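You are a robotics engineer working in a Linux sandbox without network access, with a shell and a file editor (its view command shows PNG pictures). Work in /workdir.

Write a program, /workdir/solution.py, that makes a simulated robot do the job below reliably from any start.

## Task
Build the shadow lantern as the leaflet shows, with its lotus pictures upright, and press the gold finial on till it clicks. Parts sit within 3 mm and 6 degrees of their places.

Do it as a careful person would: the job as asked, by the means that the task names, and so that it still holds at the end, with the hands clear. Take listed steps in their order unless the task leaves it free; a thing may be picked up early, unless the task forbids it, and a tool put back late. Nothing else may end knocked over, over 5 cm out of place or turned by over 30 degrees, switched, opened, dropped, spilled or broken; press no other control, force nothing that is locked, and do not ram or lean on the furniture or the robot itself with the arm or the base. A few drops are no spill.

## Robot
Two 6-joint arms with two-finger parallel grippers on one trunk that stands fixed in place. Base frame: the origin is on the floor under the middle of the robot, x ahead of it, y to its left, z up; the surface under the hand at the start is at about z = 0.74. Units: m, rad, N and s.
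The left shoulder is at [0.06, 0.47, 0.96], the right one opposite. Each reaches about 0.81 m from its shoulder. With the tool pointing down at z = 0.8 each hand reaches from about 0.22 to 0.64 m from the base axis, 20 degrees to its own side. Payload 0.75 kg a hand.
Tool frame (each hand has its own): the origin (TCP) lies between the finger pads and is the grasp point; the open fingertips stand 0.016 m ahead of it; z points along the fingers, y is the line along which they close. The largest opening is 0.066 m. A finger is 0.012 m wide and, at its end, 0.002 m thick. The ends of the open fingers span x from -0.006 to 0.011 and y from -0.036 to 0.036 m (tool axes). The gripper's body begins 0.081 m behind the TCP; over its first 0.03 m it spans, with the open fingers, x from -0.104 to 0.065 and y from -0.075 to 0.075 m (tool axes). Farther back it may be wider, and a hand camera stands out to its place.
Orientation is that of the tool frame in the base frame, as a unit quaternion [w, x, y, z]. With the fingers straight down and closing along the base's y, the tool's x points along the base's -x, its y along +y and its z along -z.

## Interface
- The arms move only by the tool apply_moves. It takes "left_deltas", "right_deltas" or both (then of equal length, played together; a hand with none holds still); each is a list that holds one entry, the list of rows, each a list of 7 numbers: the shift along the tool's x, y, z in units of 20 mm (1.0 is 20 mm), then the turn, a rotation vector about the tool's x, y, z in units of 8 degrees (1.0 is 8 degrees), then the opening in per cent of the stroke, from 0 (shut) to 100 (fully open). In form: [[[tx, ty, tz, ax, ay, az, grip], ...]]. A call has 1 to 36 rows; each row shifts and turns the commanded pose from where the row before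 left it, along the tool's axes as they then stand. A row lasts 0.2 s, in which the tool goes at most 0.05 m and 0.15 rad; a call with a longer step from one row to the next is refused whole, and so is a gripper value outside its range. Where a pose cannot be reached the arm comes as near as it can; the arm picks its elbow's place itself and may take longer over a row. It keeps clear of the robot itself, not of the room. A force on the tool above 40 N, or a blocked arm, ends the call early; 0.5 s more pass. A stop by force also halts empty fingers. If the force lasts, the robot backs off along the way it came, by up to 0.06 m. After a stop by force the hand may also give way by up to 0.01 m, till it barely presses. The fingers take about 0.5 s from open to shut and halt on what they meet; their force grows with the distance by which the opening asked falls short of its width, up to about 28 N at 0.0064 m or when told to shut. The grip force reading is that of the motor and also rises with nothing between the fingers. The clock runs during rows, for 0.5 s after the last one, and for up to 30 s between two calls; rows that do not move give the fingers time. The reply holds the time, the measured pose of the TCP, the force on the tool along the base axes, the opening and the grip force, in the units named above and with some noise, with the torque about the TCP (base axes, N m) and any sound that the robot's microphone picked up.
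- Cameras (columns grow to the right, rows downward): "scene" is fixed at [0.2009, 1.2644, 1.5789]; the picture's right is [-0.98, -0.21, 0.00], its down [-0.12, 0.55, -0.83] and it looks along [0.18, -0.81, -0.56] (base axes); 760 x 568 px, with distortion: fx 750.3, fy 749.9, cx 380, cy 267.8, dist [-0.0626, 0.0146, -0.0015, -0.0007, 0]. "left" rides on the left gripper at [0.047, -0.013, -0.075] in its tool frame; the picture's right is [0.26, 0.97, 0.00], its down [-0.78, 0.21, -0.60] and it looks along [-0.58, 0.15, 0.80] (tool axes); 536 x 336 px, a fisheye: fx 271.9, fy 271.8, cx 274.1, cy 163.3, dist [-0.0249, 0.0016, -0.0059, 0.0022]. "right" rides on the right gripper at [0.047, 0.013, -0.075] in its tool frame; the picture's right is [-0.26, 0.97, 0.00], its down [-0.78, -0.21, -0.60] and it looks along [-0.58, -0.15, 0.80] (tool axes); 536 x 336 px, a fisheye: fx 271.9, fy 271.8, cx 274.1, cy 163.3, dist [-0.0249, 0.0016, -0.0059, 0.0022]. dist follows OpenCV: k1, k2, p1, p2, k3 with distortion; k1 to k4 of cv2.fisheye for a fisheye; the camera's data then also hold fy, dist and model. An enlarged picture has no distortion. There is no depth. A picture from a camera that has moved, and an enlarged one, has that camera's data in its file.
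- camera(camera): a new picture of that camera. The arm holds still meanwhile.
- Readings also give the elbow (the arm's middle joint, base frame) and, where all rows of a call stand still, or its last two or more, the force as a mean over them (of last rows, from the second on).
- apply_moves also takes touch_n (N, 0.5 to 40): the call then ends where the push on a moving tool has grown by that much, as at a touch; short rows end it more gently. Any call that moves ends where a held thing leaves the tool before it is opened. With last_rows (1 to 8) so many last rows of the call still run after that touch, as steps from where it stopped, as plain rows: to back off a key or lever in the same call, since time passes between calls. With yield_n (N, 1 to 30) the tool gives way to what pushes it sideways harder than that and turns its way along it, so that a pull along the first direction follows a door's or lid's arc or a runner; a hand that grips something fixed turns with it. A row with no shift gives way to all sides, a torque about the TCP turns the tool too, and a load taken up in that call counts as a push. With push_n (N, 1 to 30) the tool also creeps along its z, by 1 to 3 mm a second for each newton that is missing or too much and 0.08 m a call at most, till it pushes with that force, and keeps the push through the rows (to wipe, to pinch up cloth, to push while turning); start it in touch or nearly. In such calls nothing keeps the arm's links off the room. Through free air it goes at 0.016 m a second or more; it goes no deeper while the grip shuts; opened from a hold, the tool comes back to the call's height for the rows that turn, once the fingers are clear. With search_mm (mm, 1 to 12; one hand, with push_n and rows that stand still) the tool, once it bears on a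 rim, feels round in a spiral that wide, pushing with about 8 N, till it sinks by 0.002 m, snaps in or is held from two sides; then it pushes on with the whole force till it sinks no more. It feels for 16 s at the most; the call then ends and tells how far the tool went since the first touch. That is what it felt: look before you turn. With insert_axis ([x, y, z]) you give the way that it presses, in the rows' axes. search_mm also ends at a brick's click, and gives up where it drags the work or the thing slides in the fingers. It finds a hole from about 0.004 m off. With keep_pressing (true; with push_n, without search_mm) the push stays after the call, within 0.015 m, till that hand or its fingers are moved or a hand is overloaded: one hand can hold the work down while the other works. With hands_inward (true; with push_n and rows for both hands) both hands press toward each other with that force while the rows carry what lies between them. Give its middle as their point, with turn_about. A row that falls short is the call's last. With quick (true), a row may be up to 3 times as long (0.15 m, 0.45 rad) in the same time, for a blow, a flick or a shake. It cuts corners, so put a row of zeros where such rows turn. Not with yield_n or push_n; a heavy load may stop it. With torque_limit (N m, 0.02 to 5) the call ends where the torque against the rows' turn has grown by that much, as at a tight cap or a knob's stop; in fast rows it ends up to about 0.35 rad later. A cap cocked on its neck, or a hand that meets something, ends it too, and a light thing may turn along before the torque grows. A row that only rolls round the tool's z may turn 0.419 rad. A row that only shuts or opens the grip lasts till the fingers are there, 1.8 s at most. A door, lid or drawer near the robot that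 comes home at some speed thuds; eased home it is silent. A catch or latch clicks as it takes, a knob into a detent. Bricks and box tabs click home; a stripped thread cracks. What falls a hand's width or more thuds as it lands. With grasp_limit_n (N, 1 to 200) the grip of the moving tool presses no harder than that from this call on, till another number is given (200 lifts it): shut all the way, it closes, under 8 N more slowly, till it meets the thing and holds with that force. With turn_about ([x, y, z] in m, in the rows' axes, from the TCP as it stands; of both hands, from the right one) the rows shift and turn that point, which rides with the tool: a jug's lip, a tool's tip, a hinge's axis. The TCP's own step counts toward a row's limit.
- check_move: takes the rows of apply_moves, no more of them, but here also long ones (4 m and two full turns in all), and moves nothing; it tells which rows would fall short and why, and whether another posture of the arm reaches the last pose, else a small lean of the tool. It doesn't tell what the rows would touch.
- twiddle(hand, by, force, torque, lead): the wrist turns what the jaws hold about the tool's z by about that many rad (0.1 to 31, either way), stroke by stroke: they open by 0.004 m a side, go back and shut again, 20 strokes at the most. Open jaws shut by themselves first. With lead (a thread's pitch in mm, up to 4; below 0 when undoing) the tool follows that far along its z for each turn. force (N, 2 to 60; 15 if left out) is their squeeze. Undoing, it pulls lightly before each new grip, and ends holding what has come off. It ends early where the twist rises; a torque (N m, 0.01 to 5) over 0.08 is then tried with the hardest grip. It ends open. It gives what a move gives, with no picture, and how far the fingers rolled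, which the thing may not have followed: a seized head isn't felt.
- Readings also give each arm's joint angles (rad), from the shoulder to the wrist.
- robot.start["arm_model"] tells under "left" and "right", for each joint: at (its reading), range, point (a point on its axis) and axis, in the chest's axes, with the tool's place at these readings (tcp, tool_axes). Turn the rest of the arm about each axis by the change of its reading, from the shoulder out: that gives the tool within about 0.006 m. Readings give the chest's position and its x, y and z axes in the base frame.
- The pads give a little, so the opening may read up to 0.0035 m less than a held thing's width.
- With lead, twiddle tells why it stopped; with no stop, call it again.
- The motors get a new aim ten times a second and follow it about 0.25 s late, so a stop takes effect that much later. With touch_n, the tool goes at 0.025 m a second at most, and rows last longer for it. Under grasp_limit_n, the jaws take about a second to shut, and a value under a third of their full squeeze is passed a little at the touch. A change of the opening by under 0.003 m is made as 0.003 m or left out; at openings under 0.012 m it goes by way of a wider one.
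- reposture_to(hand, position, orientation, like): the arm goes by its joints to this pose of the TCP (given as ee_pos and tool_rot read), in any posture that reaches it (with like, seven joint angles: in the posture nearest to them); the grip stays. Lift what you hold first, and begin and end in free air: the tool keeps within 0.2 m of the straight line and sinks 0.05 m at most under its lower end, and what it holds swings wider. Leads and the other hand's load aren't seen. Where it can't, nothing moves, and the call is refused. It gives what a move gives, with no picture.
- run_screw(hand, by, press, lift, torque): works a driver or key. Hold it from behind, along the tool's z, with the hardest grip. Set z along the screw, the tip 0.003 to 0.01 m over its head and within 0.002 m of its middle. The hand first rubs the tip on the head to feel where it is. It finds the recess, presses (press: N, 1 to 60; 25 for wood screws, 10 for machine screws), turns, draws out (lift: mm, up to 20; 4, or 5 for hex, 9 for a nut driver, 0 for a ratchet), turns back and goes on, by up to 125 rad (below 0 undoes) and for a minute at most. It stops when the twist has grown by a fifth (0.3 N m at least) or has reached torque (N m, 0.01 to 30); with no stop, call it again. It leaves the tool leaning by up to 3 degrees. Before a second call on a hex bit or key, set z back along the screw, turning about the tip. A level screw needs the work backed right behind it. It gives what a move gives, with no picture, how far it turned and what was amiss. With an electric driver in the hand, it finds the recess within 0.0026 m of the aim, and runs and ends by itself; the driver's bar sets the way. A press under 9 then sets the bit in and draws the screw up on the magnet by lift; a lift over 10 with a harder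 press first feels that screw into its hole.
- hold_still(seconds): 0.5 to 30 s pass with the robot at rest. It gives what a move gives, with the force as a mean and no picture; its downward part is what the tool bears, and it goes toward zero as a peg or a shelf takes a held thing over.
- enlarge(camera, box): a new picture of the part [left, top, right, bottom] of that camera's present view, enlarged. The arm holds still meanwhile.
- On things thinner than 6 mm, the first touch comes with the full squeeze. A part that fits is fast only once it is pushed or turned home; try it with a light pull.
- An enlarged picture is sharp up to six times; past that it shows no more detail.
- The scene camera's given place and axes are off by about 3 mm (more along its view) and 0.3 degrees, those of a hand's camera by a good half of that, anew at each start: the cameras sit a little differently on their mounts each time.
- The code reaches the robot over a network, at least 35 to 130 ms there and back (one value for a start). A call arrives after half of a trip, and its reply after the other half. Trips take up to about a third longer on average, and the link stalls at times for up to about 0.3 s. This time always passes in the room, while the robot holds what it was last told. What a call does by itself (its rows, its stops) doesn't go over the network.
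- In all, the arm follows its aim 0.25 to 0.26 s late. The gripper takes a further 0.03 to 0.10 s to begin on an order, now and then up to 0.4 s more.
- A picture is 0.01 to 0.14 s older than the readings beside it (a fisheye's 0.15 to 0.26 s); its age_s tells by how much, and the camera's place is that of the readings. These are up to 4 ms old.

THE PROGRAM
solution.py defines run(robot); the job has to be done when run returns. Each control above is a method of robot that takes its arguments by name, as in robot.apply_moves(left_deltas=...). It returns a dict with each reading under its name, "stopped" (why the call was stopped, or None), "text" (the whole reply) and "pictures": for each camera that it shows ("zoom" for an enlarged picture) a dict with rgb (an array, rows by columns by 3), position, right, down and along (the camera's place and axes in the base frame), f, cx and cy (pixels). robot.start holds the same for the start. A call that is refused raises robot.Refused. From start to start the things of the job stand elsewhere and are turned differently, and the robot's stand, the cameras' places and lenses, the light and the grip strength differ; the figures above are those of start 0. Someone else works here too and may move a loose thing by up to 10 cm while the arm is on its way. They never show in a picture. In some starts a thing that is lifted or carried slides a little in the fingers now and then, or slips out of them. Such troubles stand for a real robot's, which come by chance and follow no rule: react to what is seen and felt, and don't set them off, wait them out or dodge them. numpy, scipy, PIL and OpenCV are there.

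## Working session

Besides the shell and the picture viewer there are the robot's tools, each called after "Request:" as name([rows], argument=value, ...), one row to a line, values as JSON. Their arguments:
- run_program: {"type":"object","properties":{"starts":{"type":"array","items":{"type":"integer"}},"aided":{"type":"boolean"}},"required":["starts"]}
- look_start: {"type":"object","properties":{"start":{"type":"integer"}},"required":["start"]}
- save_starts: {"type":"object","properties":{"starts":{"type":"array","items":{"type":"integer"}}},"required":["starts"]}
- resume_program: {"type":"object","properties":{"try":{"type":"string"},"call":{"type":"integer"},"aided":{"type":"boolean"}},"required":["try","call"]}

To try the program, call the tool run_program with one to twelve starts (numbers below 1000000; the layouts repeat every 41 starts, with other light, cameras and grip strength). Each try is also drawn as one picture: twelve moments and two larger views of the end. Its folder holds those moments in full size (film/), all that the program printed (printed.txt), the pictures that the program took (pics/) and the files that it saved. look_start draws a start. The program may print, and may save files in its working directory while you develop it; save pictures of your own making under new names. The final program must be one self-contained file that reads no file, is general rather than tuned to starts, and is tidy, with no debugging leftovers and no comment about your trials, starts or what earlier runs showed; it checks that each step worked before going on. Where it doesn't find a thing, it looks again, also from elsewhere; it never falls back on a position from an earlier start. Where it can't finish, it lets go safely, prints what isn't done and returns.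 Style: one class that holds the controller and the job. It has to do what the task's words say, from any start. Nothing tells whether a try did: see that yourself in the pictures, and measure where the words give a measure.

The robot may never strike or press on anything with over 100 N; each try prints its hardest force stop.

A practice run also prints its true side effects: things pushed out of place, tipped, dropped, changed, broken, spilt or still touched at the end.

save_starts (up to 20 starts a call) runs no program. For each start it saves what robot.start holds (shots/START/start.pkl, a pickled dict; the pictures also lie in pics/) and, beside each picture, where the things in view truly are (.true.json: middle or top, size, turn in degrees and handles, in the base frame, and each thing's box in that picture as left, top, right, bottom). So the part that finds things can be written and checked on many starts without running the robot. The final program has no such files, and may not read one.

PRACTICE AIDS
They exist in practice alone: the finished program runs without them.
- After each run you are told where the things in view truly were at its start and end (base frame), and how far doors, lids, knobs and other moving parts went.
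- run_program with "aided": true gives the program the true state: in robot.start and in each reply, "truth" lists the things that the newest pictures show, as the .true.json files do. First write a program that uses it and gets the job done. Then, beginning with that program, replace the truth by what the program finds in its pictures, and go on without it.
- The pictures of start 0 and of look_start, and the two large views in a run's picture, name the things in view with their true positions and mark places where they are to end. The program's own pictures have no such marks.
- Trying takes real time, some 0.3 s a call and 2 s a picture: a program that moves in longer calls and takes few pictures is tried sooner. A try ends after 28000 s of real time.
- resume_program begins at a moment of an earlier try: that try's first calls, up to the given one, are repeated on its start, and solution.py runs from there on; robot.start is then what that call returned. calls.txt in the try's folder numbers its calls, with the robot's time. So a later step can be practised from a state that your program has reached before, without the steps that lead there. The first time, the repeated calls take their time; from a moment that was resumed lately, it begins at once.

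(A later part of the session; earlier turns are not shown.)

Request:
run_program(starts=[820,821,823,828,831,834,838,841,844,848,853,858])

```text
start 820: the program ran to its end; ended at 1562 s after 750 calls; force stops 0; side effects: none; picture: runs/052_start820/film.png
truly, at the start (base frame, m): lantern base middle [0.442, 0.119, 0.799], turned -97.0 degrees; lantern post middle [0.492, 0.477, 0.827], turned -92.0 degrees; lantern post middle [0.489, 0.417, 0.827], turned -92.0 degrees; lantern post middle [0.487, 0.357, 0.827], turned -92.0 degrees; lantern post middle [0.484, 0.297, 0.827], turned -92.0 degrees; lantern roof middle [0.329, 0.502, 0.776], turned -149.0 degrees; lotus panel middle [0.44, -0.057, 0.809], turned -89.0 degrees; lotus panel middle [0.443, -0.189, 0.809], turned -89.0 degrees; lotus panel middle [0.51, -0.055, 0.809], turned -89.0 degrees; lotus panel middle [0.513, -0.187, 0.809], turned -89.0 degrees; battery tea light middle [0.278, 0.11, 0.764], turned 93.0 degrees; battery tea light middle [0.279, -0.158, 0.773], turned -43.0 degrees; shadow drum middle [0.288, -0.009, 0.778], turned 61.0 degrees; lantern finial middle [0.566, 0.513, 0.751], turned 2.0 degrees; lantern panel board middle [0.398, -0.124, 0.753], turned -89.0 degrees; lantern post board middle [0.383, 0.392, 0.753], turned -92.0 degrees
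truly, at the end (base frame, m): lantern base middle [0.441, 0.119, 0.799], turned -97.0 degrees; lantern post middle [0.49, 0.058, 0.825], turned -6.0 degrees; lantern post middle [0.502, 0.167, 0.825], turned -96.0 degrees; lantern post middle [0.38, 0.071, 0.825], turned -96.0 degrees; lantern post middle [0.393, 0.18, 0.825], turned -96.0 degrees; lantern roof middle [0.442, 0.118, 0.914], turned 84.0 degrees; lotus panel middle [0.448, 0.174, 0.827], turned -6.0 degrees; lotus panel middle [0.495, 0.112, 0.827], turned -97.0 degrees; lotus panel middle [0.386, 0.125, 0.827], turned -97.0 degrees; lotus panel middle [0.436, 0.064, 0.827], turned -6.0 degrees; battery tea light middle [0.445, 0.146, 0.771], turned -151.0 degrees; shadow drum middle [0.441, 0.119, 0.834], turned 84.0 degrees; lantern finial middle [0.442, 0.118, 0.949], turned -69.0 degrees; cake box leaflet middle [0.33, -0.701, 0.873], turned 0.0 degrees; lantern post board middle [0.383, 0.392, 0.753], turned -92.0 degrees
The lantern is built.

start 821: the program ran to its end; ended at 1640 s after 786 calls; force stops 0; side effects: none; picture: runs/052_start821/film.png
truly, at the start (base frame, m): lantern base middle [0.388, -0.009, 0.799], turned -95.0 degrees; lantern post middle [0.452, 0.328, 0.827], turned -93.0 degrees; lantern post middle [0.448, 0.268, 0.827], turned -93.0 degrees; lantern post middle [0.445, 0.208, 0.827], turned -93.0 degrees; lantern post middle [0.442, 0.148, 0.827], turned -93.0 degrees; lantern roof middle [0.276, 0.365, 0.776], turned 30.0 degrees; lotus panel middle [0.371, -0.235, 0.809], turned -91.0 degrees; lotus panel middle [0.369, -0.367, 0.809], turned -91.0 degrees; lotus panel middle [0.441, -0.236, 0.809], turned -91.0 degrees; lotus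 panel middle [0.439, -0.368, 0.809], turned -91.0 degrees; battery tea light middle [0.559, -0.34, 0.764], turned 67.0 degrees; battery tea light middle [0.335, -0.172, 0.773], turned 40.0 degrees; shadow drum middle [0.217, -0.223, 0.778], turned 167.0 degrees; lantern finial middle [0.222, -0.003, 0.751], turned -122.0 degrees; lantern panel board middle [0.327, -0.3, 0.753], turned -91.0 degrees; shadow lantern leaflet middle [0.619, 0.007, 0.873], turned -88.0 degrees
truly, at the end (base frame, m): lantern base middle [0.388, -0.009, 0.799], turned -95.0 degrees; lantern post middle [0.448, 0.041, 0.826], turned -95.0 degrees; lantern post middle [0.437, -0.069, 0.825], turned -5.0 degrees; lantern post middle [0.337, 0.051, 0.825], turned 175.0 degrees; lantern post middle [0.327, -0.059, 0.825], turned 175.0 degrees; lantern roof middle [0.388, -0.01, 0.915], turned -95.0 degrees; lotus panel middle [0.393, 0.045, 0.827], turned 175.0 degrees; lotus panel middle [0.443, -0.014, 0.827], turned -95.0 degrees; lotus panel middle [0.383, -0.064, 0.827], turned 175.0 degrees; lotus panel middle [0.333, -0.004, 0.827], turned -96.0 degrees; battery tea light middle [0.389, 0.017, 0.771], turned -154.0 degrees; shadow drum middle [0.388, -0.009, 0.834], turned 71.0 degrees; lantern finial middle [0.388, -0.01, 0.949], turned 9.0 degrees; lantern panel board middle [0.327, -0.3, 0.753], turned -91.0 degrees
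Trying again, since the right arm was halted: stopped in row 4 (right hand): the held thing left the tool; the commanded pose is now the measured one.
Trying again, since the left arm was halted: the drum 1 has slipped out.
The lantern is built.

start 823: the program ran to its end; ended at 1572 s after 742 calls; force stops 0; side effects: none; picture: runs/052_start823/film.png
truly, at the start (base frame, m): lantern base middle [0.397, 0.012, 0.799], turned -63.0 degrees; lantern post middle [0.45, 0.372, 0.827], turned -92.0 degrees; lantern post middle [0.448, 0.312, 0.827], turned -92.0 degrees; lantern post middle [0.446, 0.252, 0.827], turned -92.0 degrees; lantern post middle [0.444, 0.192, 0.827], turned -92.0 degrees; lantern roof middle [0.296, 0.409, 0.776], turned -92.0 degrees; lotus panel middle [0.394, -0.206, 0.809], turned -91.0 degrees; lotus panel middle [0.391, -0.338, 0.809], turned -91.0 degrees; lotus panel middle [0.464, -0.208, 0.809], turned -91.0 degrees; lotus panel middle [0.461, -0.34, 0.809], turned -91.0 degrees; battery tea light middle [0.284, -0.397, 0.773], turned 139.0 degrees; battery tea light middle [0.227, -0.004, 0.764], turned -51.0 degrees; shadow drum middle [0.523, -0.325, 0.773], turned 1.0 degrees; lantern finial middle [0.403, 0.22, 0.761], turned 45.0 degrees; lantern panel board middle [0.349, -0.271, 0.753], turned -91.0 degrees; lantern post board middle [0.342, 0.286, 0.753], turned -92.0 degrees
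truly, at the end (base frame, m): lantern base middle [0.397, 0.011, 0.799], turned -63.0 degrees; lantern post middle [0.471, -0.013, 0.825], turned -63.0 degrees; lantern post middle [0.422, 0.085, 0.825], turned -153.0 degrees; lantern post middle [0.373, -0.062, 0.825], turned -63.0 degrees; lantern post middle [0.323, 0.036, 0.825], turned -153.0 degrees; lantern roof middle [0.399, 0.011, 0.914], turned 117.0 degrees; lotus panel middle [0.349, -0.014, 0.827], turned -63.0 degrees; lotus panel middle [0.446, 0.036, 0.827], turned -63.0 degrees; lotus panel middle [0.373, 0.061, 0.827], turned -153.0 degrees; lotus panel middle [0.422, -0.038, 0.827], turned -153.0 degrees; battery tea light middle [0.409, -0.013, 0.771], turned 78.0 degrees; battery tea light middle [0.385, 0.036, 0.771], turned 35.0 degrees; lantern finial middle [0.399, 0.011, 0.949], turned 179.0 degrees; lantern post board middle [0.342, 0.286, 0.753], turned -92.0 degrees
The lantern is built.

start 828: the program ran to its end; ended at 1499 s after 736 calls; force stops 0; side effects: none; picture: runs/052_start828/film.png
truly, at the start (base frame, m): lantern base middle [0.452, 0.006, 0.799], turned -102.0 degrees; lantern post middle [0.475, 0.427, 0.827], turned -91.0 degrees; lantern post middle [0.474, 0.367, 0.827], turned -91.0 degrees; lantern post middle [0.473, 0.307, 0.827], turned -91.0 degrees; lantern post middle [0.472, 0.247, 0.827], turned -91.0 degrees; lantern roof middle [0.324, 0.483, 0.775], turned -40.0 degrees; lotus panel middle [0.443, -0.174, 0.809], turned -90.0 degrees; lotus panel middle [0.443, -0.306, 0.809], turned -90.0 degrees; lotus panel middle [0.513, -0.174, 0.809], turned -90.0 degrees; lotus panel middle [0.513, -0.306, 0.809], turned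 -90.0 degrees; battery tea light middle [0.595, -0.307, 0.764], turned 83.0 degrees; battery tea light middle [0.354, -0.402, 0.764], turned 4.0 degrees; shadow drum middle [0.288, -0.099, 0.776], turned -133.0 degrees; lantern finial middle [0.361, 0.132, 0.751], turned -110.0 degrees; lantern panel board middle [0.4, -0.24, 0.753], turned -90.0 degrees; lantern post board middle [0.369, 0.338, 0.753], turned -91.0 degrees
truly, at the end (base frame, m): lantern base middle [0.451, 0.005, 0.799], turned -102.0 degrees; lantern post middle [0.517, 0.047, 0.825], turned -12.0 degrees; lantern post middle [0.493, -0.06, 0.825], turned -12.0 degrees; lantern post middle [0.386, -0.037, 0.825], turned -102.0 degrees; lantern post middle [0.409, 0.07, 0.825], turned -102.0 degrees; lantern roof middle [0.451, 0.005, 0.914], turned 167.0 degrees; lotus panel middle [0.44, -0.048, 0.827], turned 168.0 degrees; lotus panel middle [0.505, -0.006, 0.827], turned 78.0 degrees; lotus panel middle [0.398, 0.016, 0.827], turned -102.0 degrees; lotus panel middle [0.464, 0.058, 0.827], turned -12.0 degrees; battery tea light middle [0.445, -0.022, 0.771], turned 154.0 degrees; shadow drum middle [0.452, 0.005, 0.834], turned -172.0 degrees; lantern finial middle [0.451, 0.005, 0.949], turned 21.0 degrees; lantern post board middle [0.369, 0.338, 0.753], turned -91.0 degrees
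The lantern is built.

start 831: the program ran to its end; ended at 2432 s after 1106 calls; force stops 0; side effects: den drum is still touched; picture: runs/052_start831/film.png
truly, at the start (base frame, m): lantern base middle [0.437, -0.001, 0.799], turned -93.0 degrees; lantern post middle [0.491, 0.393, 0.827], turned -89.0 degrees; lantern post middle [0.493, 0.333, 0.827], turned -89.0 degrees; lantern post middle [0.494, 0.273, 0.827], turned -89.0 degrees; lantern post middle [0.495, 0.213, 0.827], turned -89.0 degrees; lantern roof middle [0.369, 0.426, 0.776], turned -16.0 degrees; lotus panel middle [0.442, -0.19, 0.809], turned -94.0 degrees; lotus panel middle [0.432, -0.322, 0.809], turned -94.0 degrees; lotus panel middle [0.512, -0.196, 0.809], turned -94.0 degrees; lotus panel middle [0.502, -0.327, 0.809], turned -94.0 degrees; battery tea light middle [0.332, -0.416, 0.755], turned -7.0 degrees; battery tea light middle [0.244, -0.066, 0.755], turned 14.0 degrees; shadow drum middle [0.372, -0.156, 0.778], turned 95.0 degrees; lantern finial middle [0.253, 0.131, 0.751], turned -20.0 degrees; lantern panel board middle [0.394, -0.253, 0.753], turned -94.0 degrees; lantern post board middle [0.388, 0.301, 0.753], turned -89.0 degrees
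truly, at the end (base frame, m): lantern base middle [0.436, -0.002, 0.799], turned -93.0 degrees; lantern post middle [0.491, 0.393, 0.827], turned -89.0 degrees; lantern post middle [0.493, 0.333, 0.827], turned -89.0 degrees; lantern post middle [0.494, 0.273, 0.827], turned -89.0 degrees; lantern post middle [0.495, 0.213, 0.827], turned -89.0 degrees; lantern roof middle [0.369, 0.426, 0.776], turned -16.0 degrees; lotus panel middle [0.442, -0.19, 0.809], turned -94.0 degrees; lotus panel middle [0.432, -0.322, 0.809], turned -94.0 degrees; lotus panel middle [0.512, -0.196, 0.809], turned -94.0 degrees; lotus panel middle [0.502, -0.328, 0.809], turned -94.0 degrees; battery tea light middle [0.437, 0.025, 0.772], turned 94.0 degrees; battery tea light middle [0.434, -0.028, 0.772], turned 121.0 degrees; shadow drum middle [0.299, 0.472, 1.137], turned 136.0 degrees; lantern finial middle [0.253, 0.131, 0.751], turned -20.0 degrees; lantern post board middle [0.388, 0.301, 0.753], turned -89.0 degrees
Trying again, since the right arm was halted: stopped in row 12 (right hand): the held thing left the tool; the commanded pose is now the measured one.
Trying again, since the left arm was halted: the drum 1 has slipped out.
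Trying again, since the drum 1 does not go into its place.
Trying again, since the drum 1 does not go into its place.
Trying again, since the drum 1 does not go into its place.
Trying again, since the drum 1 does not go into its place.
Trying again, since the drum 1 does not go into its place.
Trying again, since the drum 1 does not go into its place.
Trying again, since the drum 1 does not go into its place.
Trying again, since the drum 1 does not go into its place.
Trying again, since the drum 1 does not go into its place.
Trying again, since the drum 1 does not go into its place.
Giving up, since the drum 1 could not be put in its place.
Not in place: drum, post, post, post, post, panel, panel, panel, panel, roof, finial.

start 834: the program ran to its end; ended at 1651 s after 769 calls; force stops 0; side effects: none; picture: runs/052_start834/film.png
truly, at the start (base frame, m): lantern base middle [0.408, 0.057, 0.799], turned -88.0 degrees; lantern post middle [0.444, 0.391, 0.827], turned -93.0 degrees; lantern post middle [0.441, 0.331, 0.827], turned -93.0 degrees; lantern post middle [0.438, 0.271, 0.827], turned -93.0 degrees; lantern post middle [0.436, 0.211, 0.827], turned -93.0 degrees; lantern roof middle [0.294, 0.446, 0.776], turned -41.0 degrees; lotus panel middle [0.394, -0.173, 0.809], turned -96.0 degrees; lotus panel middle [0.379, -0.304, 0.809], turned -96.0 degrees; lotus panel middle [0.464, -0.18, 0.809], turned -96.0 degrees; lotus panel middle [0.449, -0.312, 0.809], turned -96.0 degrees; battery tea light middle [0.221, 0.026, 0.764], turned -30.0 degrees; battery tea light middle [0.223, -0.37, 0.764], turned -20.0 degrees; shadow drum middle [0.22, -0.141, 0.778], turned -25.0 degrees; lantern finial middle [0.202, -0.055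, 0.751], turned -149.0 degrees; lantern panel board middle [0.344, -0.233, 0.753], turned -96.0 degrees; lantern post board middle [0.335, 0.306, 0.753], turned -93.0 degrees
truly, at the end (base frame, m): lantern base middle [0.408, 0.056, 0.799], turned -88.0 degrees; lantern post middle [0.465, 0.003, 0.825], turned -88.0 degrees; lantern post middle [0.355, 0.0, 0.825], turned -177.0 degrees; lantern post middle [0.462, 0.113, 0.825], turned -88.0 degrees; lantern post middle [0.352, 0.11, 0.825], turned -178.0 degrees; lantern roof middle [0.408, 0.056, 0.914], turned 92.0 degrees; lotus panel middle [0.353, 0.054, 0.827], turned -88.0 degrees; lotus panel middle [0.41, 0.002, 0.827], turned -178.0 degrees; lotus panel middle [0.407, 0.112, 0.827], turned 2.0 degrees; lotus panel middle [0.463, 0.057, 0.827], turned -89.0 degrees; battery tea light middle [0.407, 0.083, 0.771], turned 107.0 degrees; shadow drum middle [0.408, 0.057, 0.834], turned -133.0 degrees; lantern finial middle [0.408, 0.056, 0.949], turned 135.0 degrees; lantern post board middle [0.335, 0.306, 0.753], turned -93.0 degrees
Trying again, since the panel 3 has been moved.
The lantern is built.

start 838: the program ran to its end; ended at 1589 s after 772 calls; force stops 0; side effects: none; picture: runs/052_start838/film.png
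truly, at the start (base frame, m): lantern base middle [0.453, 0.118, 0.799], turned -74.0 degrees; lantern post middle [0.547, 0.499, 0.827], turned -89.0 degrees; lantern post middle [0.547, 0.439, 0.827], turned -89.0 degrees; lantern post middle [0.548, 0.379, 0.827], turned -89.0 degrees; lantern post middle [0.549, 0.319, 0.827], turned -89.0 degrees; lantern roof middle [0.401, 0.392, 0.776], turned 170.0 degrees; lotus panel middle [0.466, -0.092, 0.809], turned -86.0 degrees; lotus panel middle [0.475, -0.223, 0.809], turned -86.0 degrees; lotus panel middle [0.536, -0.087, 0.809], turned -86.0 degrees; lotus panel middle [0.545, -0.219, 0.809], turned -86.0 degrees; battery tea light middle [0.32, 0.023, 0.764], turned -112.0 degrees; battery tea light middle [0.628, -0.113, 0.764], turned -4.0 degrees; shadow drum middle [0.352, -0.24, 0.778], turned 91.0 degrees; lantern finial middle [0.495, 0.556, 0.751], turned 149.0 degrees; cake box leaflet middle [0.38, -0.701, 0.873], turned 0.0 degrees; red cake box left side middle [0.368, -0.879, 0.741], turned to 0.0 degrees (shut 90.0, open 0.0)
truly, at the end (base frame, m): lantern base middle [0.453, 0.119, 0.799], turned -74.0 degrees; lantern post middle [0.521, 0.081, 0.825], turned -74.0 degrees; lantern post middle [0.415, 0.051, 0.825], turned -164.0 degrees; lantern post middle [0.491, 0.186, 0.825], turned -164.0 degrees; lantern post middle [0.385, 0.157, 0.825], turned -164.0 degrees; lantern roof middle [0.453, 0.119, 0.914], turned 106.0 degrees; lotus panel middle [0.4, 0.103, 0.827], turned -74.0 degrees; lotus panel middle [0.468, 0.065, 0.827], turned -164.0 degrees; lotus panel middle [0.438, 0.172, 0.827], turned 16.0 degrees; battery tea light middle [0.46, 0.093, 0.771], turned -111.0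 degrees; shadow drum middle [0.452, 0.119, 0.834], turned -159.0 degrees; lantern finial middle [0.453, 0.119, 0.949], turned -141.0 degrees; cake box leaflet middle [0.379, -0.688, 0.873], turned -2.0 degrees; lantern post board middle [0.443, 0.408, 0.753], turned -89.0 degrees
truly, parts that move: red cake box left side turns from 90 (shut) to 0 (open) degrees: 0 at the start, 0 to 0 on the way, 0 at the end
The lantern is built.

start 841: the program ran to its end; ended at 1605 s after 784 calls; force stops 0; side effects: none; picture: runs/052_start841/film.png
truly, at the start (base frame, m): lantern base middle [0.4, 0.075, 0.799], turned -98.0 degrees; lantern post middle [0.498, 0.439, 0.827], turned -89.0 degrees; lantern post middle [0.498, 0.379, 0.827], turned -89.0 degrees; lantern post middle [0.499, 0.319, 0.827], turned -89.0 degrees; lantern post middle [0.5, 0.259, 0.827], turned -89.0 degrees; lantern roof middle [0.35, 0.44, 0.776], turned -41.0 degrees; lotus panel middle [0.422, -0.111, 0.809], turned -89.0 degrees; lotus panel middle [0.425, -0.243, 0.809], turned -89.0 degrees; lotus panel middle [0.492, -0.109, 0.809], turned -89.0 degrees; lotus panel middle [0.495, -0.241, 0.809], turned -89.0 degrees; battery tea light middle [0.258, -0.109, 0.773], turned 92.0 degrees; battery tea light middle [0.265, 0.026, 0.764], turned 74.0 degrees; shadow drum middle [0.526, -0.399, 0.768], turned -137.0 degrees; lantern finial middle [0.531, 0.178, 0.751], turned -165.0 degrees; lantern panel board middle [0.381, -0.178, 0.753], turned -89.0 degrees; lantern post board middle [0.394, 0.347, 0.753], turned -89.0 degrees
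truly, at the end (base frame, m): lantern base middle [0.478, 0.06, 0.799], turned -98.0 degrees; lantern post middle [0.524, -0.002, 0.825], turned -8.0 degrees; lantern post middle [0.54, 0.106, 0.825], turned -8.0 degrees; lantern post middle [0.416, 0.013, 0.825], turned -98.0 degrees; lantern post middle [0.431, 0.122, 0.825], turned -98.0 degrees; lantern roof middle [0.478, 0.06, 0.914], turned 173.0 degrees; lotus panel middle [0.485, 0.114, 0.827], turned -8.0 degrees; lotus panel middle [0.532, 0.052, 0.827], turned -98.0 degrees; lotus panel middle [0.423, 0.067, 0.827], turned -98.0 degrees; lotus panel middle [0.47, 0.005, 0.827], turned 172.0 degrees; battery tea light middle [0.473, 0.032, 0.771], turned -108.0 degrees; battery tea light middle [0.482, 0.086, 0.771], turned 93.0 degrees; lantern finial middle [0.478, 0.06, 0.949], turned 128.0 degrees; lantern post board middle [0.394, 0.347, 0.753], turned -89.0 degrees; cake box leaflet middle [0.33, -0.751, 0.873], turned 0.0 degrees
Trying again, since the tea light 1 was not seen clearly.
The lantern is built.

start 844: the program ran to its end; ended at 1712 s after 826 calls; force stops 0; side effects: none; picture: runs/052_start844/film.png
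truly, at the start (base frame, m): lantern base middle [0.479, 0.061, 0.799], turned -88.0 degrees; lantern post middle [0.544, 0.425, 0.827], turned -87.0 degrees; lantern post middle [0.548, 0.366, 0.827], turned -87.0 degrees; lantern post middle [0.552, 0.306, 0.827], turned -87.0 degrees; lantern post middle [0.555, 0.246, 0.827], turned -87.0 degrees; lantern roof middle [0.377, 0.445, 0.776], turned 33.0 degrees; lotus panel middle [0.497, -0.214, 0.809], turned -91.0 degrees; lotus panel middle [0.496, -0.346, 0.809], turned -91.0 degrees; lotus panel middle [0.567, -0.214, 0.809], turned -91.0 degrees; lotus panel middle [0.566, -0.346, 0.809], turned -91.0 degrees; battery tea light middle [0.314, -0.243, 0.773], turned 171.0 degrees; battery tea light middle [0.404, -0.387, 0.773], turned -180.0 degrees; shadow drum middle [0.326, -0.322, 0.778], turned 51.0 degrees; lantern finial middle [0.369, 0.087, 0.751], turned -40.0 degrees; lantern panel board middle [0.453, -0.279, 0.753], turned -91.0 degrees
truly, at the end (base frame, m): lantern base middle [0.477, 0.062, 0.799], turned -88.0 degrees; lantern post middle [0.534, 0.009, 0.825], turned -88.0 degrees; lantern post middle [0.424, 0.005, 0.825], turned -178.0 degrees; lantern post middle [0.531, 0.119, 0.825], turned -88.0 degrees; lantern post middle [0.42, 0.115, 0.825], turned -178.0 degrees; lantern roof middle [0.477, 0.062, 0.914], turned -88.0 degrees; lotus panel middle [0.532, 0.064, 0.827], turned -88.0 degrees; lotus panel middle [0.479, 0.007, 0.827], turned -177.0 degrees; lotus panel middle [0.423, 0.06, 0.827], turned -88.0 degrees; lantern finial middle [0.477, 0.062, 0.949], turned 43.0 degrees
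The lantern is built.

start 848: the program ran to its end; ended at 1640 s after 774 calls; force stops 0; side effects: none; picture: runs/052_start848/film.png
truly, at the start (base frame, m): lantern base middle [0.475, 0.042, 0.799], turned -82.0 degrees; lantern post middle [0.552, 0.371, 0.827], turned -97.0 degrees; lantern post middle [0.545, 0.311, 0.827], turned -97.0 degrees; lantern post middle [0.537, 0.252, 0.827], turned -97.0 degrees; lantern post middle [0.53, 0.192, 0.827], turned -97.0 degrees; lantern roof middle [0.428, 0.429, 0.776], turned 145.0 degrees; lotus panel middle [0.493, -0.174, 0.809], turned -90.0 degrees; lotus panel middle [0.493, -0.306, 0.809], turned -90.0 degrees; lotus panel middle [0.563, -0.174, 0.809], turned -90.0 degrees; lotus panel middle [0.563, -0.306, 0.809], turned -90.0 degrees; battery tea light middle [0.487, -0.394, 0.764], turned -79.0 degrees; battery tea light middle [0.335, -0.332, 0.773], turned -26.0 degrees; shadow drum middle [0.436, -0.309, 0.778], turned -154.0 degrees; lantern finial middle [0.32, -0.073, 0.751], turned 96.0 degrees; lantern post board middle [0.437, 0.295, 0.753], turned -97.0 degrees; lantern panel board middle [0.45, -0.24, 0.753], turned -90.0 degrees
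truly, at the end (base frame, m): lantern base middle [0.473, 0.041, 0.799], turned -83.0 degrees; lantern post middle [0.535, -0.007, 0.825], turned -83.0 degrees; lantern post middle [0.521, 0.102, 0.826], turned -173.0 degrees; lantern post middle [0.425, -0.02, 0.825], turned -173.0 degrees; lantern post middle [0.411, 0.089, 0.825], turned -173.0 degrees; lantern roof middle [0.473, 0.04, 0.915], turned 7.0 degrees; lotus panel middle [0.48, -0.014, 0.827], turned -173.0 degrees; lotus panel middle [0.528, 0.047, 0.827], turned -83.0 degrees; lotus panel middle [0.466, 0.095, 0.827], turned 7.0 degrees; lotus panel middle [0.419, 0.034, 0.827], turned -83.0 degrees; battery tea light middle [0.469, 0.068, 0.771], turned -119.0 degrees; shadow drum middle [0.474, 0.041, 0.834], turned -59.0 degrees; lantern finial middle [0.473, 0.04, 0.949], turned 137.0 degrees
Trying again, since the tea light 2 has been moved.
The lantern is built.

start 853: the program ran to its end; ended at 1532 s after 747 calls; force stops 0; side effects: none; picture: runs/052_start853/film.png
truly, at the start (base frame, m): lantern base middle [0.403, 0.158, 0.799], turned -78.0 degrees; lantern post middle [0.496, 0.495, 0.827], turned -88.0 degrees; lantern post middle [0.498, 0.435, 0.827], turned -88.0 degrees; lantern post middle [0.499, 0.375, 0.827], turned -88.0 degrees; lantern post middle [0.501, 0.315, 0.827], turned -88.0 degrees; lantern roof middle [0.369, 0.448, 0.776], turned -50.0 degrees; lotus panel middle [0.429, -0.067, 0.809], turned -92.0 degrees; lotus panel middle [0.425, -0.199, 0.809], turned -92.0 degrees; lotus panel middle [0.499, -0.07, 0.809], turned -92.0 degrees; lotus panel middle [0.495, -0.202, 0.809], turned -92.0 degrees; battery tea light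 middle [0.581, -0.241, 0.764], turned -70.0 degrees; battery tea light middle [0.269, 0.063, 0.764], turned 51.0 degrees; shadow drum middle [0.25, -0.079, 0.778], turned 98.0 degrees; lantern finial middle [0.427, 0.311, 0.761], turned 116.0 degrees; lantern panel board middle [0.384, -0.132, 0.753], turned -92.0 degrees; lantern post board middle [0.393, 0.402, 0.753], turned -88.0 degrees
truly, at the end (base frame, m): lantern base middle [0.403, 0.158, 0.799], turned -78.0 degrees; lantern post middle [0.469, 0.115, 0.826], turned -168.0 degrees; lantern post middle [0.361, 0.092, 0.826], turned -168.0 degrees; lantern post middle [0.446, 0.223, 0.825], turned -78.0 degrees; lantern post middle [0.338, 0.2, 0.825], turned -168.0 degrees; lantern roof middle [0.403, 0.157, 0.915], turned -78.0 degrees; lotus panel middle [0.35, 0.146, 0.827], turned -78.0 degrees; lotus panel middle [0.415, 0.103, 0.827], turned 12.0 degrees; lotus panel middle [0.392, 0.212, 0.827], turned 12.0 degrees; battery tea light middle [0.409, 0.131, 0.771], turned 46.0 degrees; shadow drum middle [0.404, 0.158, 0.834], turned 139.0 degrees; lantern finial middle [0.403, 0.157, 0.949], turned -160.0 degrees; cake box leaflet middle [0.33, -0.701, 0.873], turned 0.0 degrees; lantern post board middle [0.393, 0.402, 0.753], turned -88.0 degrees
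The lantern is built.

start 858: the program ran to its end; ended at 1629 s after 775 calls; force stops 0; side effects: none; picture: runs/052_start858/film.png
truly, at the start (base frame, m): lantern base middle [0.423, 0.148, 0.799], turned -97.0 degrees; lantern post middle [0.487, 0.496, 0.827], turned -93.0 degrees; lantern post middle [0.484, 0.436, 0.827], turned -93.0 degrees; lantern post middle [0.481, 0.376, 0.827], turned -93.0 degrees; lantern post middle [0.478, 0.316, 0.827], turned -93.0 degrees; lantern roof middle [0.382, 0.528, 0.776], turned 170.0 degrees; lotus panel middle [0.431, -0.046, 0.809], turned -85.0 degrees; lotus panel middle [0.443, -0.177, 0.809], turned -85.0 degrees; lotus panel middle [0.501, -0.039, 0.809], turned -85.0 degrees; lotus panel middle [0.513, -0.171, 0.809], turned -85.0 degrees; battery tea light middle [0.41, -0.207, 0.773], turned -21.0 degrees; battery tea light middle [0.276, -0.167, 0.773], turned 44.0 degrees; shadow drum middle [0.4, -0.348, 0.768], turned 103.0 degrees; lantern finial middle [0.249, 0.311, 0.761], turned 68.0 degrees; lantern panel board middle [0.394, -0.116, 0.753], turned -85.0 degrees; lantern post board middle [0.377, 0.411, 0.753], turned -93.0 degrees
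truly, at the end (base frame, m): lantern base middle [0.423, 0.149, 0.799], turned -97.0 degrees; lantern post middle [0.484, 0.198, 0.825], turned -96.0 degrees; lantern post middle [0.471, 0.088, 0.825], turned -96.0 degrees; lantern post middle [0.362, 0.101, 0.825], turned -96.0 degrees; lantern post middle [0.374, 0.21, 0.825], turned -96.0 degrees; lantern roof middle [0.424, 0.15, 0.914], turned 84.0 degrees; lotus panel middle [0.43, 0.203, 0.827], turned -6.0 degrees; lotus panel middle [0.478, 0.143, 0.827], turned -96.0 degrees; lotus panel middle [0.368, 0.155, 0.827], turned -96.0 degrees; lotus panel middle [0.417, 0.095, 0.827], turned -6.0 degrees; battery tea light middle [0.426, 0.177, 0.771], turned -180.0 degrees; battery tea light middle [0.419, 0.123, 0.771], turned 152.0 degrees; shadow drum middle [0.423, 0.15, 0.834], turned -99.0 degrees; lantern finial middle [0.424, 0.15, 0.949], turned -154.0 degrees; cake box leaflet middle [0.33, -0.701, 0.873], turned 0.0 degrees; lantern post board middle [0.377, 0.411, 0.753], turned -93.0 degrees
The lantern is built.
```

```bash
cd /workdir && wc -l solution.py dev/lantern.py && cmp solution.py dev/lantern.py && echo same; grep -n "enough" src/g_job.py | head -5; ls tmp | head -80 | tr '\n' ' '; echo; ls runs/052_start831 runs/052_start831/film; ls runs/052_start831/pics | wc -l; sed -n 1,3p runs/052_start831/calls.txt | cut -c1-300; du -sh runs; df -h . | tail -1
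```

```text
  1804 solution.py
  1804 dev/lantern.py
  3608 total
same
93:    def fit_load(self, views, part, carriers, enough):
95:        them from the hand that holds it; tells whether they were seen clearly enough."""
108:        if all(agreement(views, things, self.things) > enough for things in ([part], carriers) if things):
114:    def sight_load(self, arm, seat, count, enough=0.45):
127:        return self.fit_load([*(views or [self.snap(watcher, frame)]), self.snap(arm, frame)], part, carriers, enough)
a.png a.py a1.py a2.py a3.py a4.py a5.py a6.py a7.py b.py c.py c1.py c2.py c3.py c4.py cal.py cal13.pkl col.py creep.py cv116.png cv117.png d.py det.py e.py e1.py e10.py e11.py e12.py e13.py e14.py e15.py e16.py e17.py e18.py e19.py e2.py e20.py e21.py e22.py e3.py e4.py e5.py e6.py e7.py e8.py e9.py ed.py ex.py f.py fake.py fin.py g.py lag.py log.txt m.png m1.py m2.png m2.py m3.py m4.py m5.py m6.py m7.py mc.py mem.txt mont.py off.py p1.py p2.py p3.py p4.py p9.py ramp.py s1.py s2.py sg_032_start11.pkl sg_032_start2.pkl sg_032_start4.pkl sg_032_start5.pkl sg_032_start6.pkl 
runs/052_start831:
calls.txt
film
film.png
pics
printed.txt
solution.py

runs/052_start831/film:
00_0s.png
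01_65s.png
02_137s.png
03_241s.png
04_379s.png
05_584s.png
06_811s.png
07_1060s.png
08_1313s.png
09_1615s.png
10_1993s.png
11_2432s.png
548
1 1.3 s reposture_to
2 2.1 s reposture_to
3 4.7 s apply_moves
9.6G	runs
/dev/vda        252G   12G   70G  15% /
```

View /workdir/runs/052_start831/film.png

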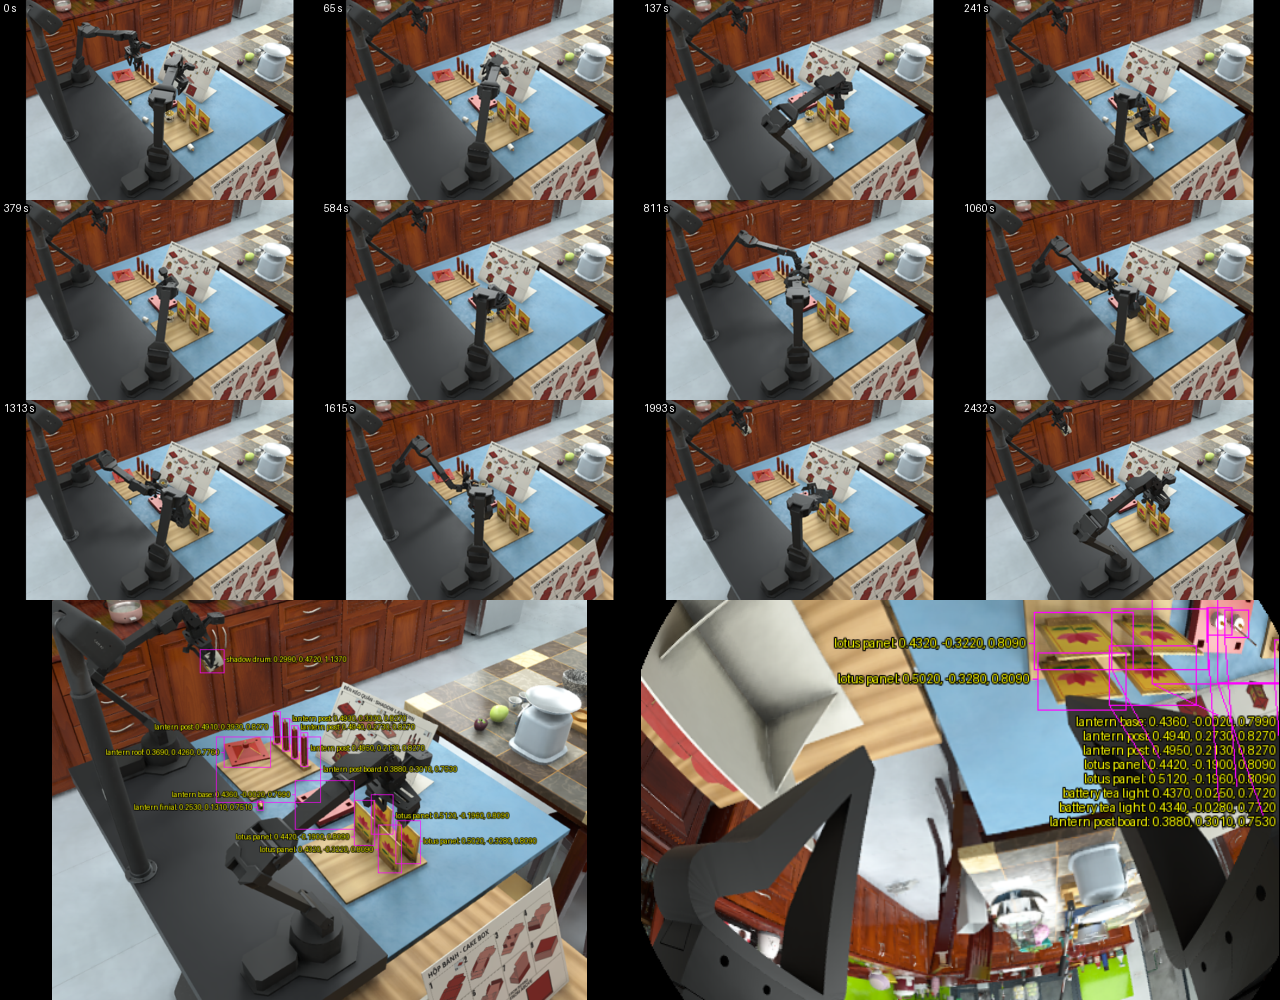

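```bash
cd /workdir && ls runs/052_start831/pics | grep png | tr '\n' ' ' | cut -c1-1800; echo; grep -n -v -E "apply_moves$|enlarge$" runs/052_start831/calls.txt | head -20; awk '$NF=="enlarge"{n++; if(n>62&&n<100) printf "%d:#%s@%s ",n,$1,$2}' runs/052_start831/calls.txt; cat tmp/mont.py
```

```text
000_left.png 000_right.png 000_scene.png 006_zoom.png 008_zoom.png 011_zoom.png 013_zoom.png 017_zoom.png 020_zoom.png 022_zoom.png 025_zoom.png 029_zoom.png 032_zoom.png 034_zoom.png 037_zoom.png 040_zoom.png 042_zoom.png 045_zoom.png 047_zoom.png 050_zoom.png 054_zoom.png 057_zoom.png 058_zoom.png 060_zoom.png 061_zoom.png 064_zoom.png 065_zoom.png 067_zoom.png 068_zoom.png 071_zoom.png 072_zoom.png 076_zoom.png 077_zoom.png 079_zoom.png 080_zoom.png 082_zoom.png 083_zoom.png 086_zoom.png 087_zoom.png 089_zoom.png 090_zoom.png 094_zoom.png 097_zoom.png 1001_zoom.png 1003_zoom.png 1004_zoom.png 1019_zoom.png 101_zoom.png 1021_zoom.png 1022_zoom.png 1039_zoom.png 103_zoom.png 1041_zoom.png 1042_zoom.png 1051_zoom.png 1053_zoom.png 1054_zoom.png 105_zoom.png 1069_zoom.png 1071_zoom.png 1077_zoom.png 1079_zoom.png 1080_zoom.png 108_zoom.png 1102_zoom.png 1104_zoom.png 1105_zoom.png 110_zoom.png 1114_zoom.png 1116_zoom.png 1117_zoom.png 112_zoom.png 1135_zoom.png 1137_zoom.png 1138_zoom.png 1152_zoom.png 1155_zoom.png 1156_zoom.png 116_zoom.png 118_zoom.png 122_zoom.png 124_zoom.png 129_zoom.png 146_zoom.png 147_zoom.png 151_zoom.png 152_zoom.png 159_zoom.png 161_zoom.png 166_zoom.png 177_zoom.png 178_zoom.png 183_zoom.png 184_zoom.png 191_zoom.png 193_zoom.png 198_zoom.png 211_zoom.png 213_zoom.png 214_zoom.png 224_zoom.png 225_zoom.png 229_zoom.png 230_zoom.png 234_zoom.png 236_zoom.png 238_zoom.png 243_zoom.png 245_zoom.png 249_zoom.png 260_zoom.png 261_zoom.png 265_zoom.png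 266_zoom.png 273_zoom.png 275_zoom.png 280_zoom.png 292_zoom.png 294_zoom.png 295_zoom.png 304_zoom.png 305_zoom.png 309_zoom.png 310_zoom.png 313_zoom.png 316_zoom.png 319_zoom.png 339_zoom.png 341_zoom.png 343_zoom.png 345_zoom.png 347_zoom.png 349_zoom.png 351_zoom.png 357_zoom.png 369_zoom.png 3

1:1 1.3 s reposture_to
2:2 2.1 s reposture_to
288:288 605.9 s reposture_to
290:290 607.9 s reposture_to
63:#161@344.4 64:#163@350.6 65:#167@359.6 66:#179@385.4 67:#181@392.1 68:#182@392.2 69:#191@408.3 70:#192@408.4 71:#196@413.9 72:#197@414.0 73:#200@421.5 74:#202@427.8 75:#204@433.4 76:#208@445.1 77:#210@450.7 78:#214@466.0 79:#224@484.3 80:#225@484.4 81:#229@491.0 82:#230@491.1 83:#236@499.8 84:#238@505.2 85:#243@520.2 86:#254@545.3 87:#256@549.8 88:#257@549.8 89:#265@564.5 90:#266@564.6 91:#270@569.7 92:#271@569.8 93:#274@578.2 94:#276@584.0 95:#279@589.9 96:#298@616.7 97:#300@623.4 98:#302@627.4 99:#304@633.9 import sys, cv2, numpy as np
def mont(files, out, cols=2, scale=1.0):
    ims=[cv2.imread(f) for f in files]
    ims=[cv2.resize(i,None,fx=scale,fy=scale,interpolation=cv2.INTER_AREA if scale<1 else cv2.INTER_CUBIC) for i in ims]
    h=max(i.shape[0] for i in ims); w=max(i.shape[1] for i in ims)
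    rows=(len(ims)+cols-1)//cols
    M=np.zeros((rows*h,cols*w,3),np.uint8)
    for k,i in enumerate(ims):
        M[k//cols*h:k//cols*h+i.shape[0],k%cols*w:k%cols*w+i.shape[1]]=i
    cv2.imwrite(out,M)
if __name__=='__main__':
    mont(sys.argv[4:],sys.argv[1],int(sys.argv[2]),float(sys.argv[3]))
```

```bash
cd /workdir && ls runs/052_start831/pics | grep zoom.png | sort -n | awk -F_ '$1>=305' | head -30 > tmp/l.txt; cat tmp/l.txt | tr '\n' ' '; python3 tmp/mont.py tmp/m.png 6 0.5 $(sed 's#^#runs/052_start831/pics/#' tmp/l.txt)
```

```text
305_zoom.png 309_zoom.png 310_zoom.png 313_zoom.png 316_zoom.png 319_zoom.png 339_zoom.png 341_zoom.png 343_zoom.png 345_zoom.png 347_zoom.png 349_zoom.png 351_zoom.png 357_zoom.png 369_zoom.png 372_zoom.png 373_zoom.png 382_zoom.png 385_zoom.png 386_zoom.png 389_zoom.png 392_zoom.png 393_zoom.png 404_zoom.png 406_zoom.png 407_zoom.png 410_zoom.png 413_zoom.png 414_zoom.png 426_zoom.png 
```

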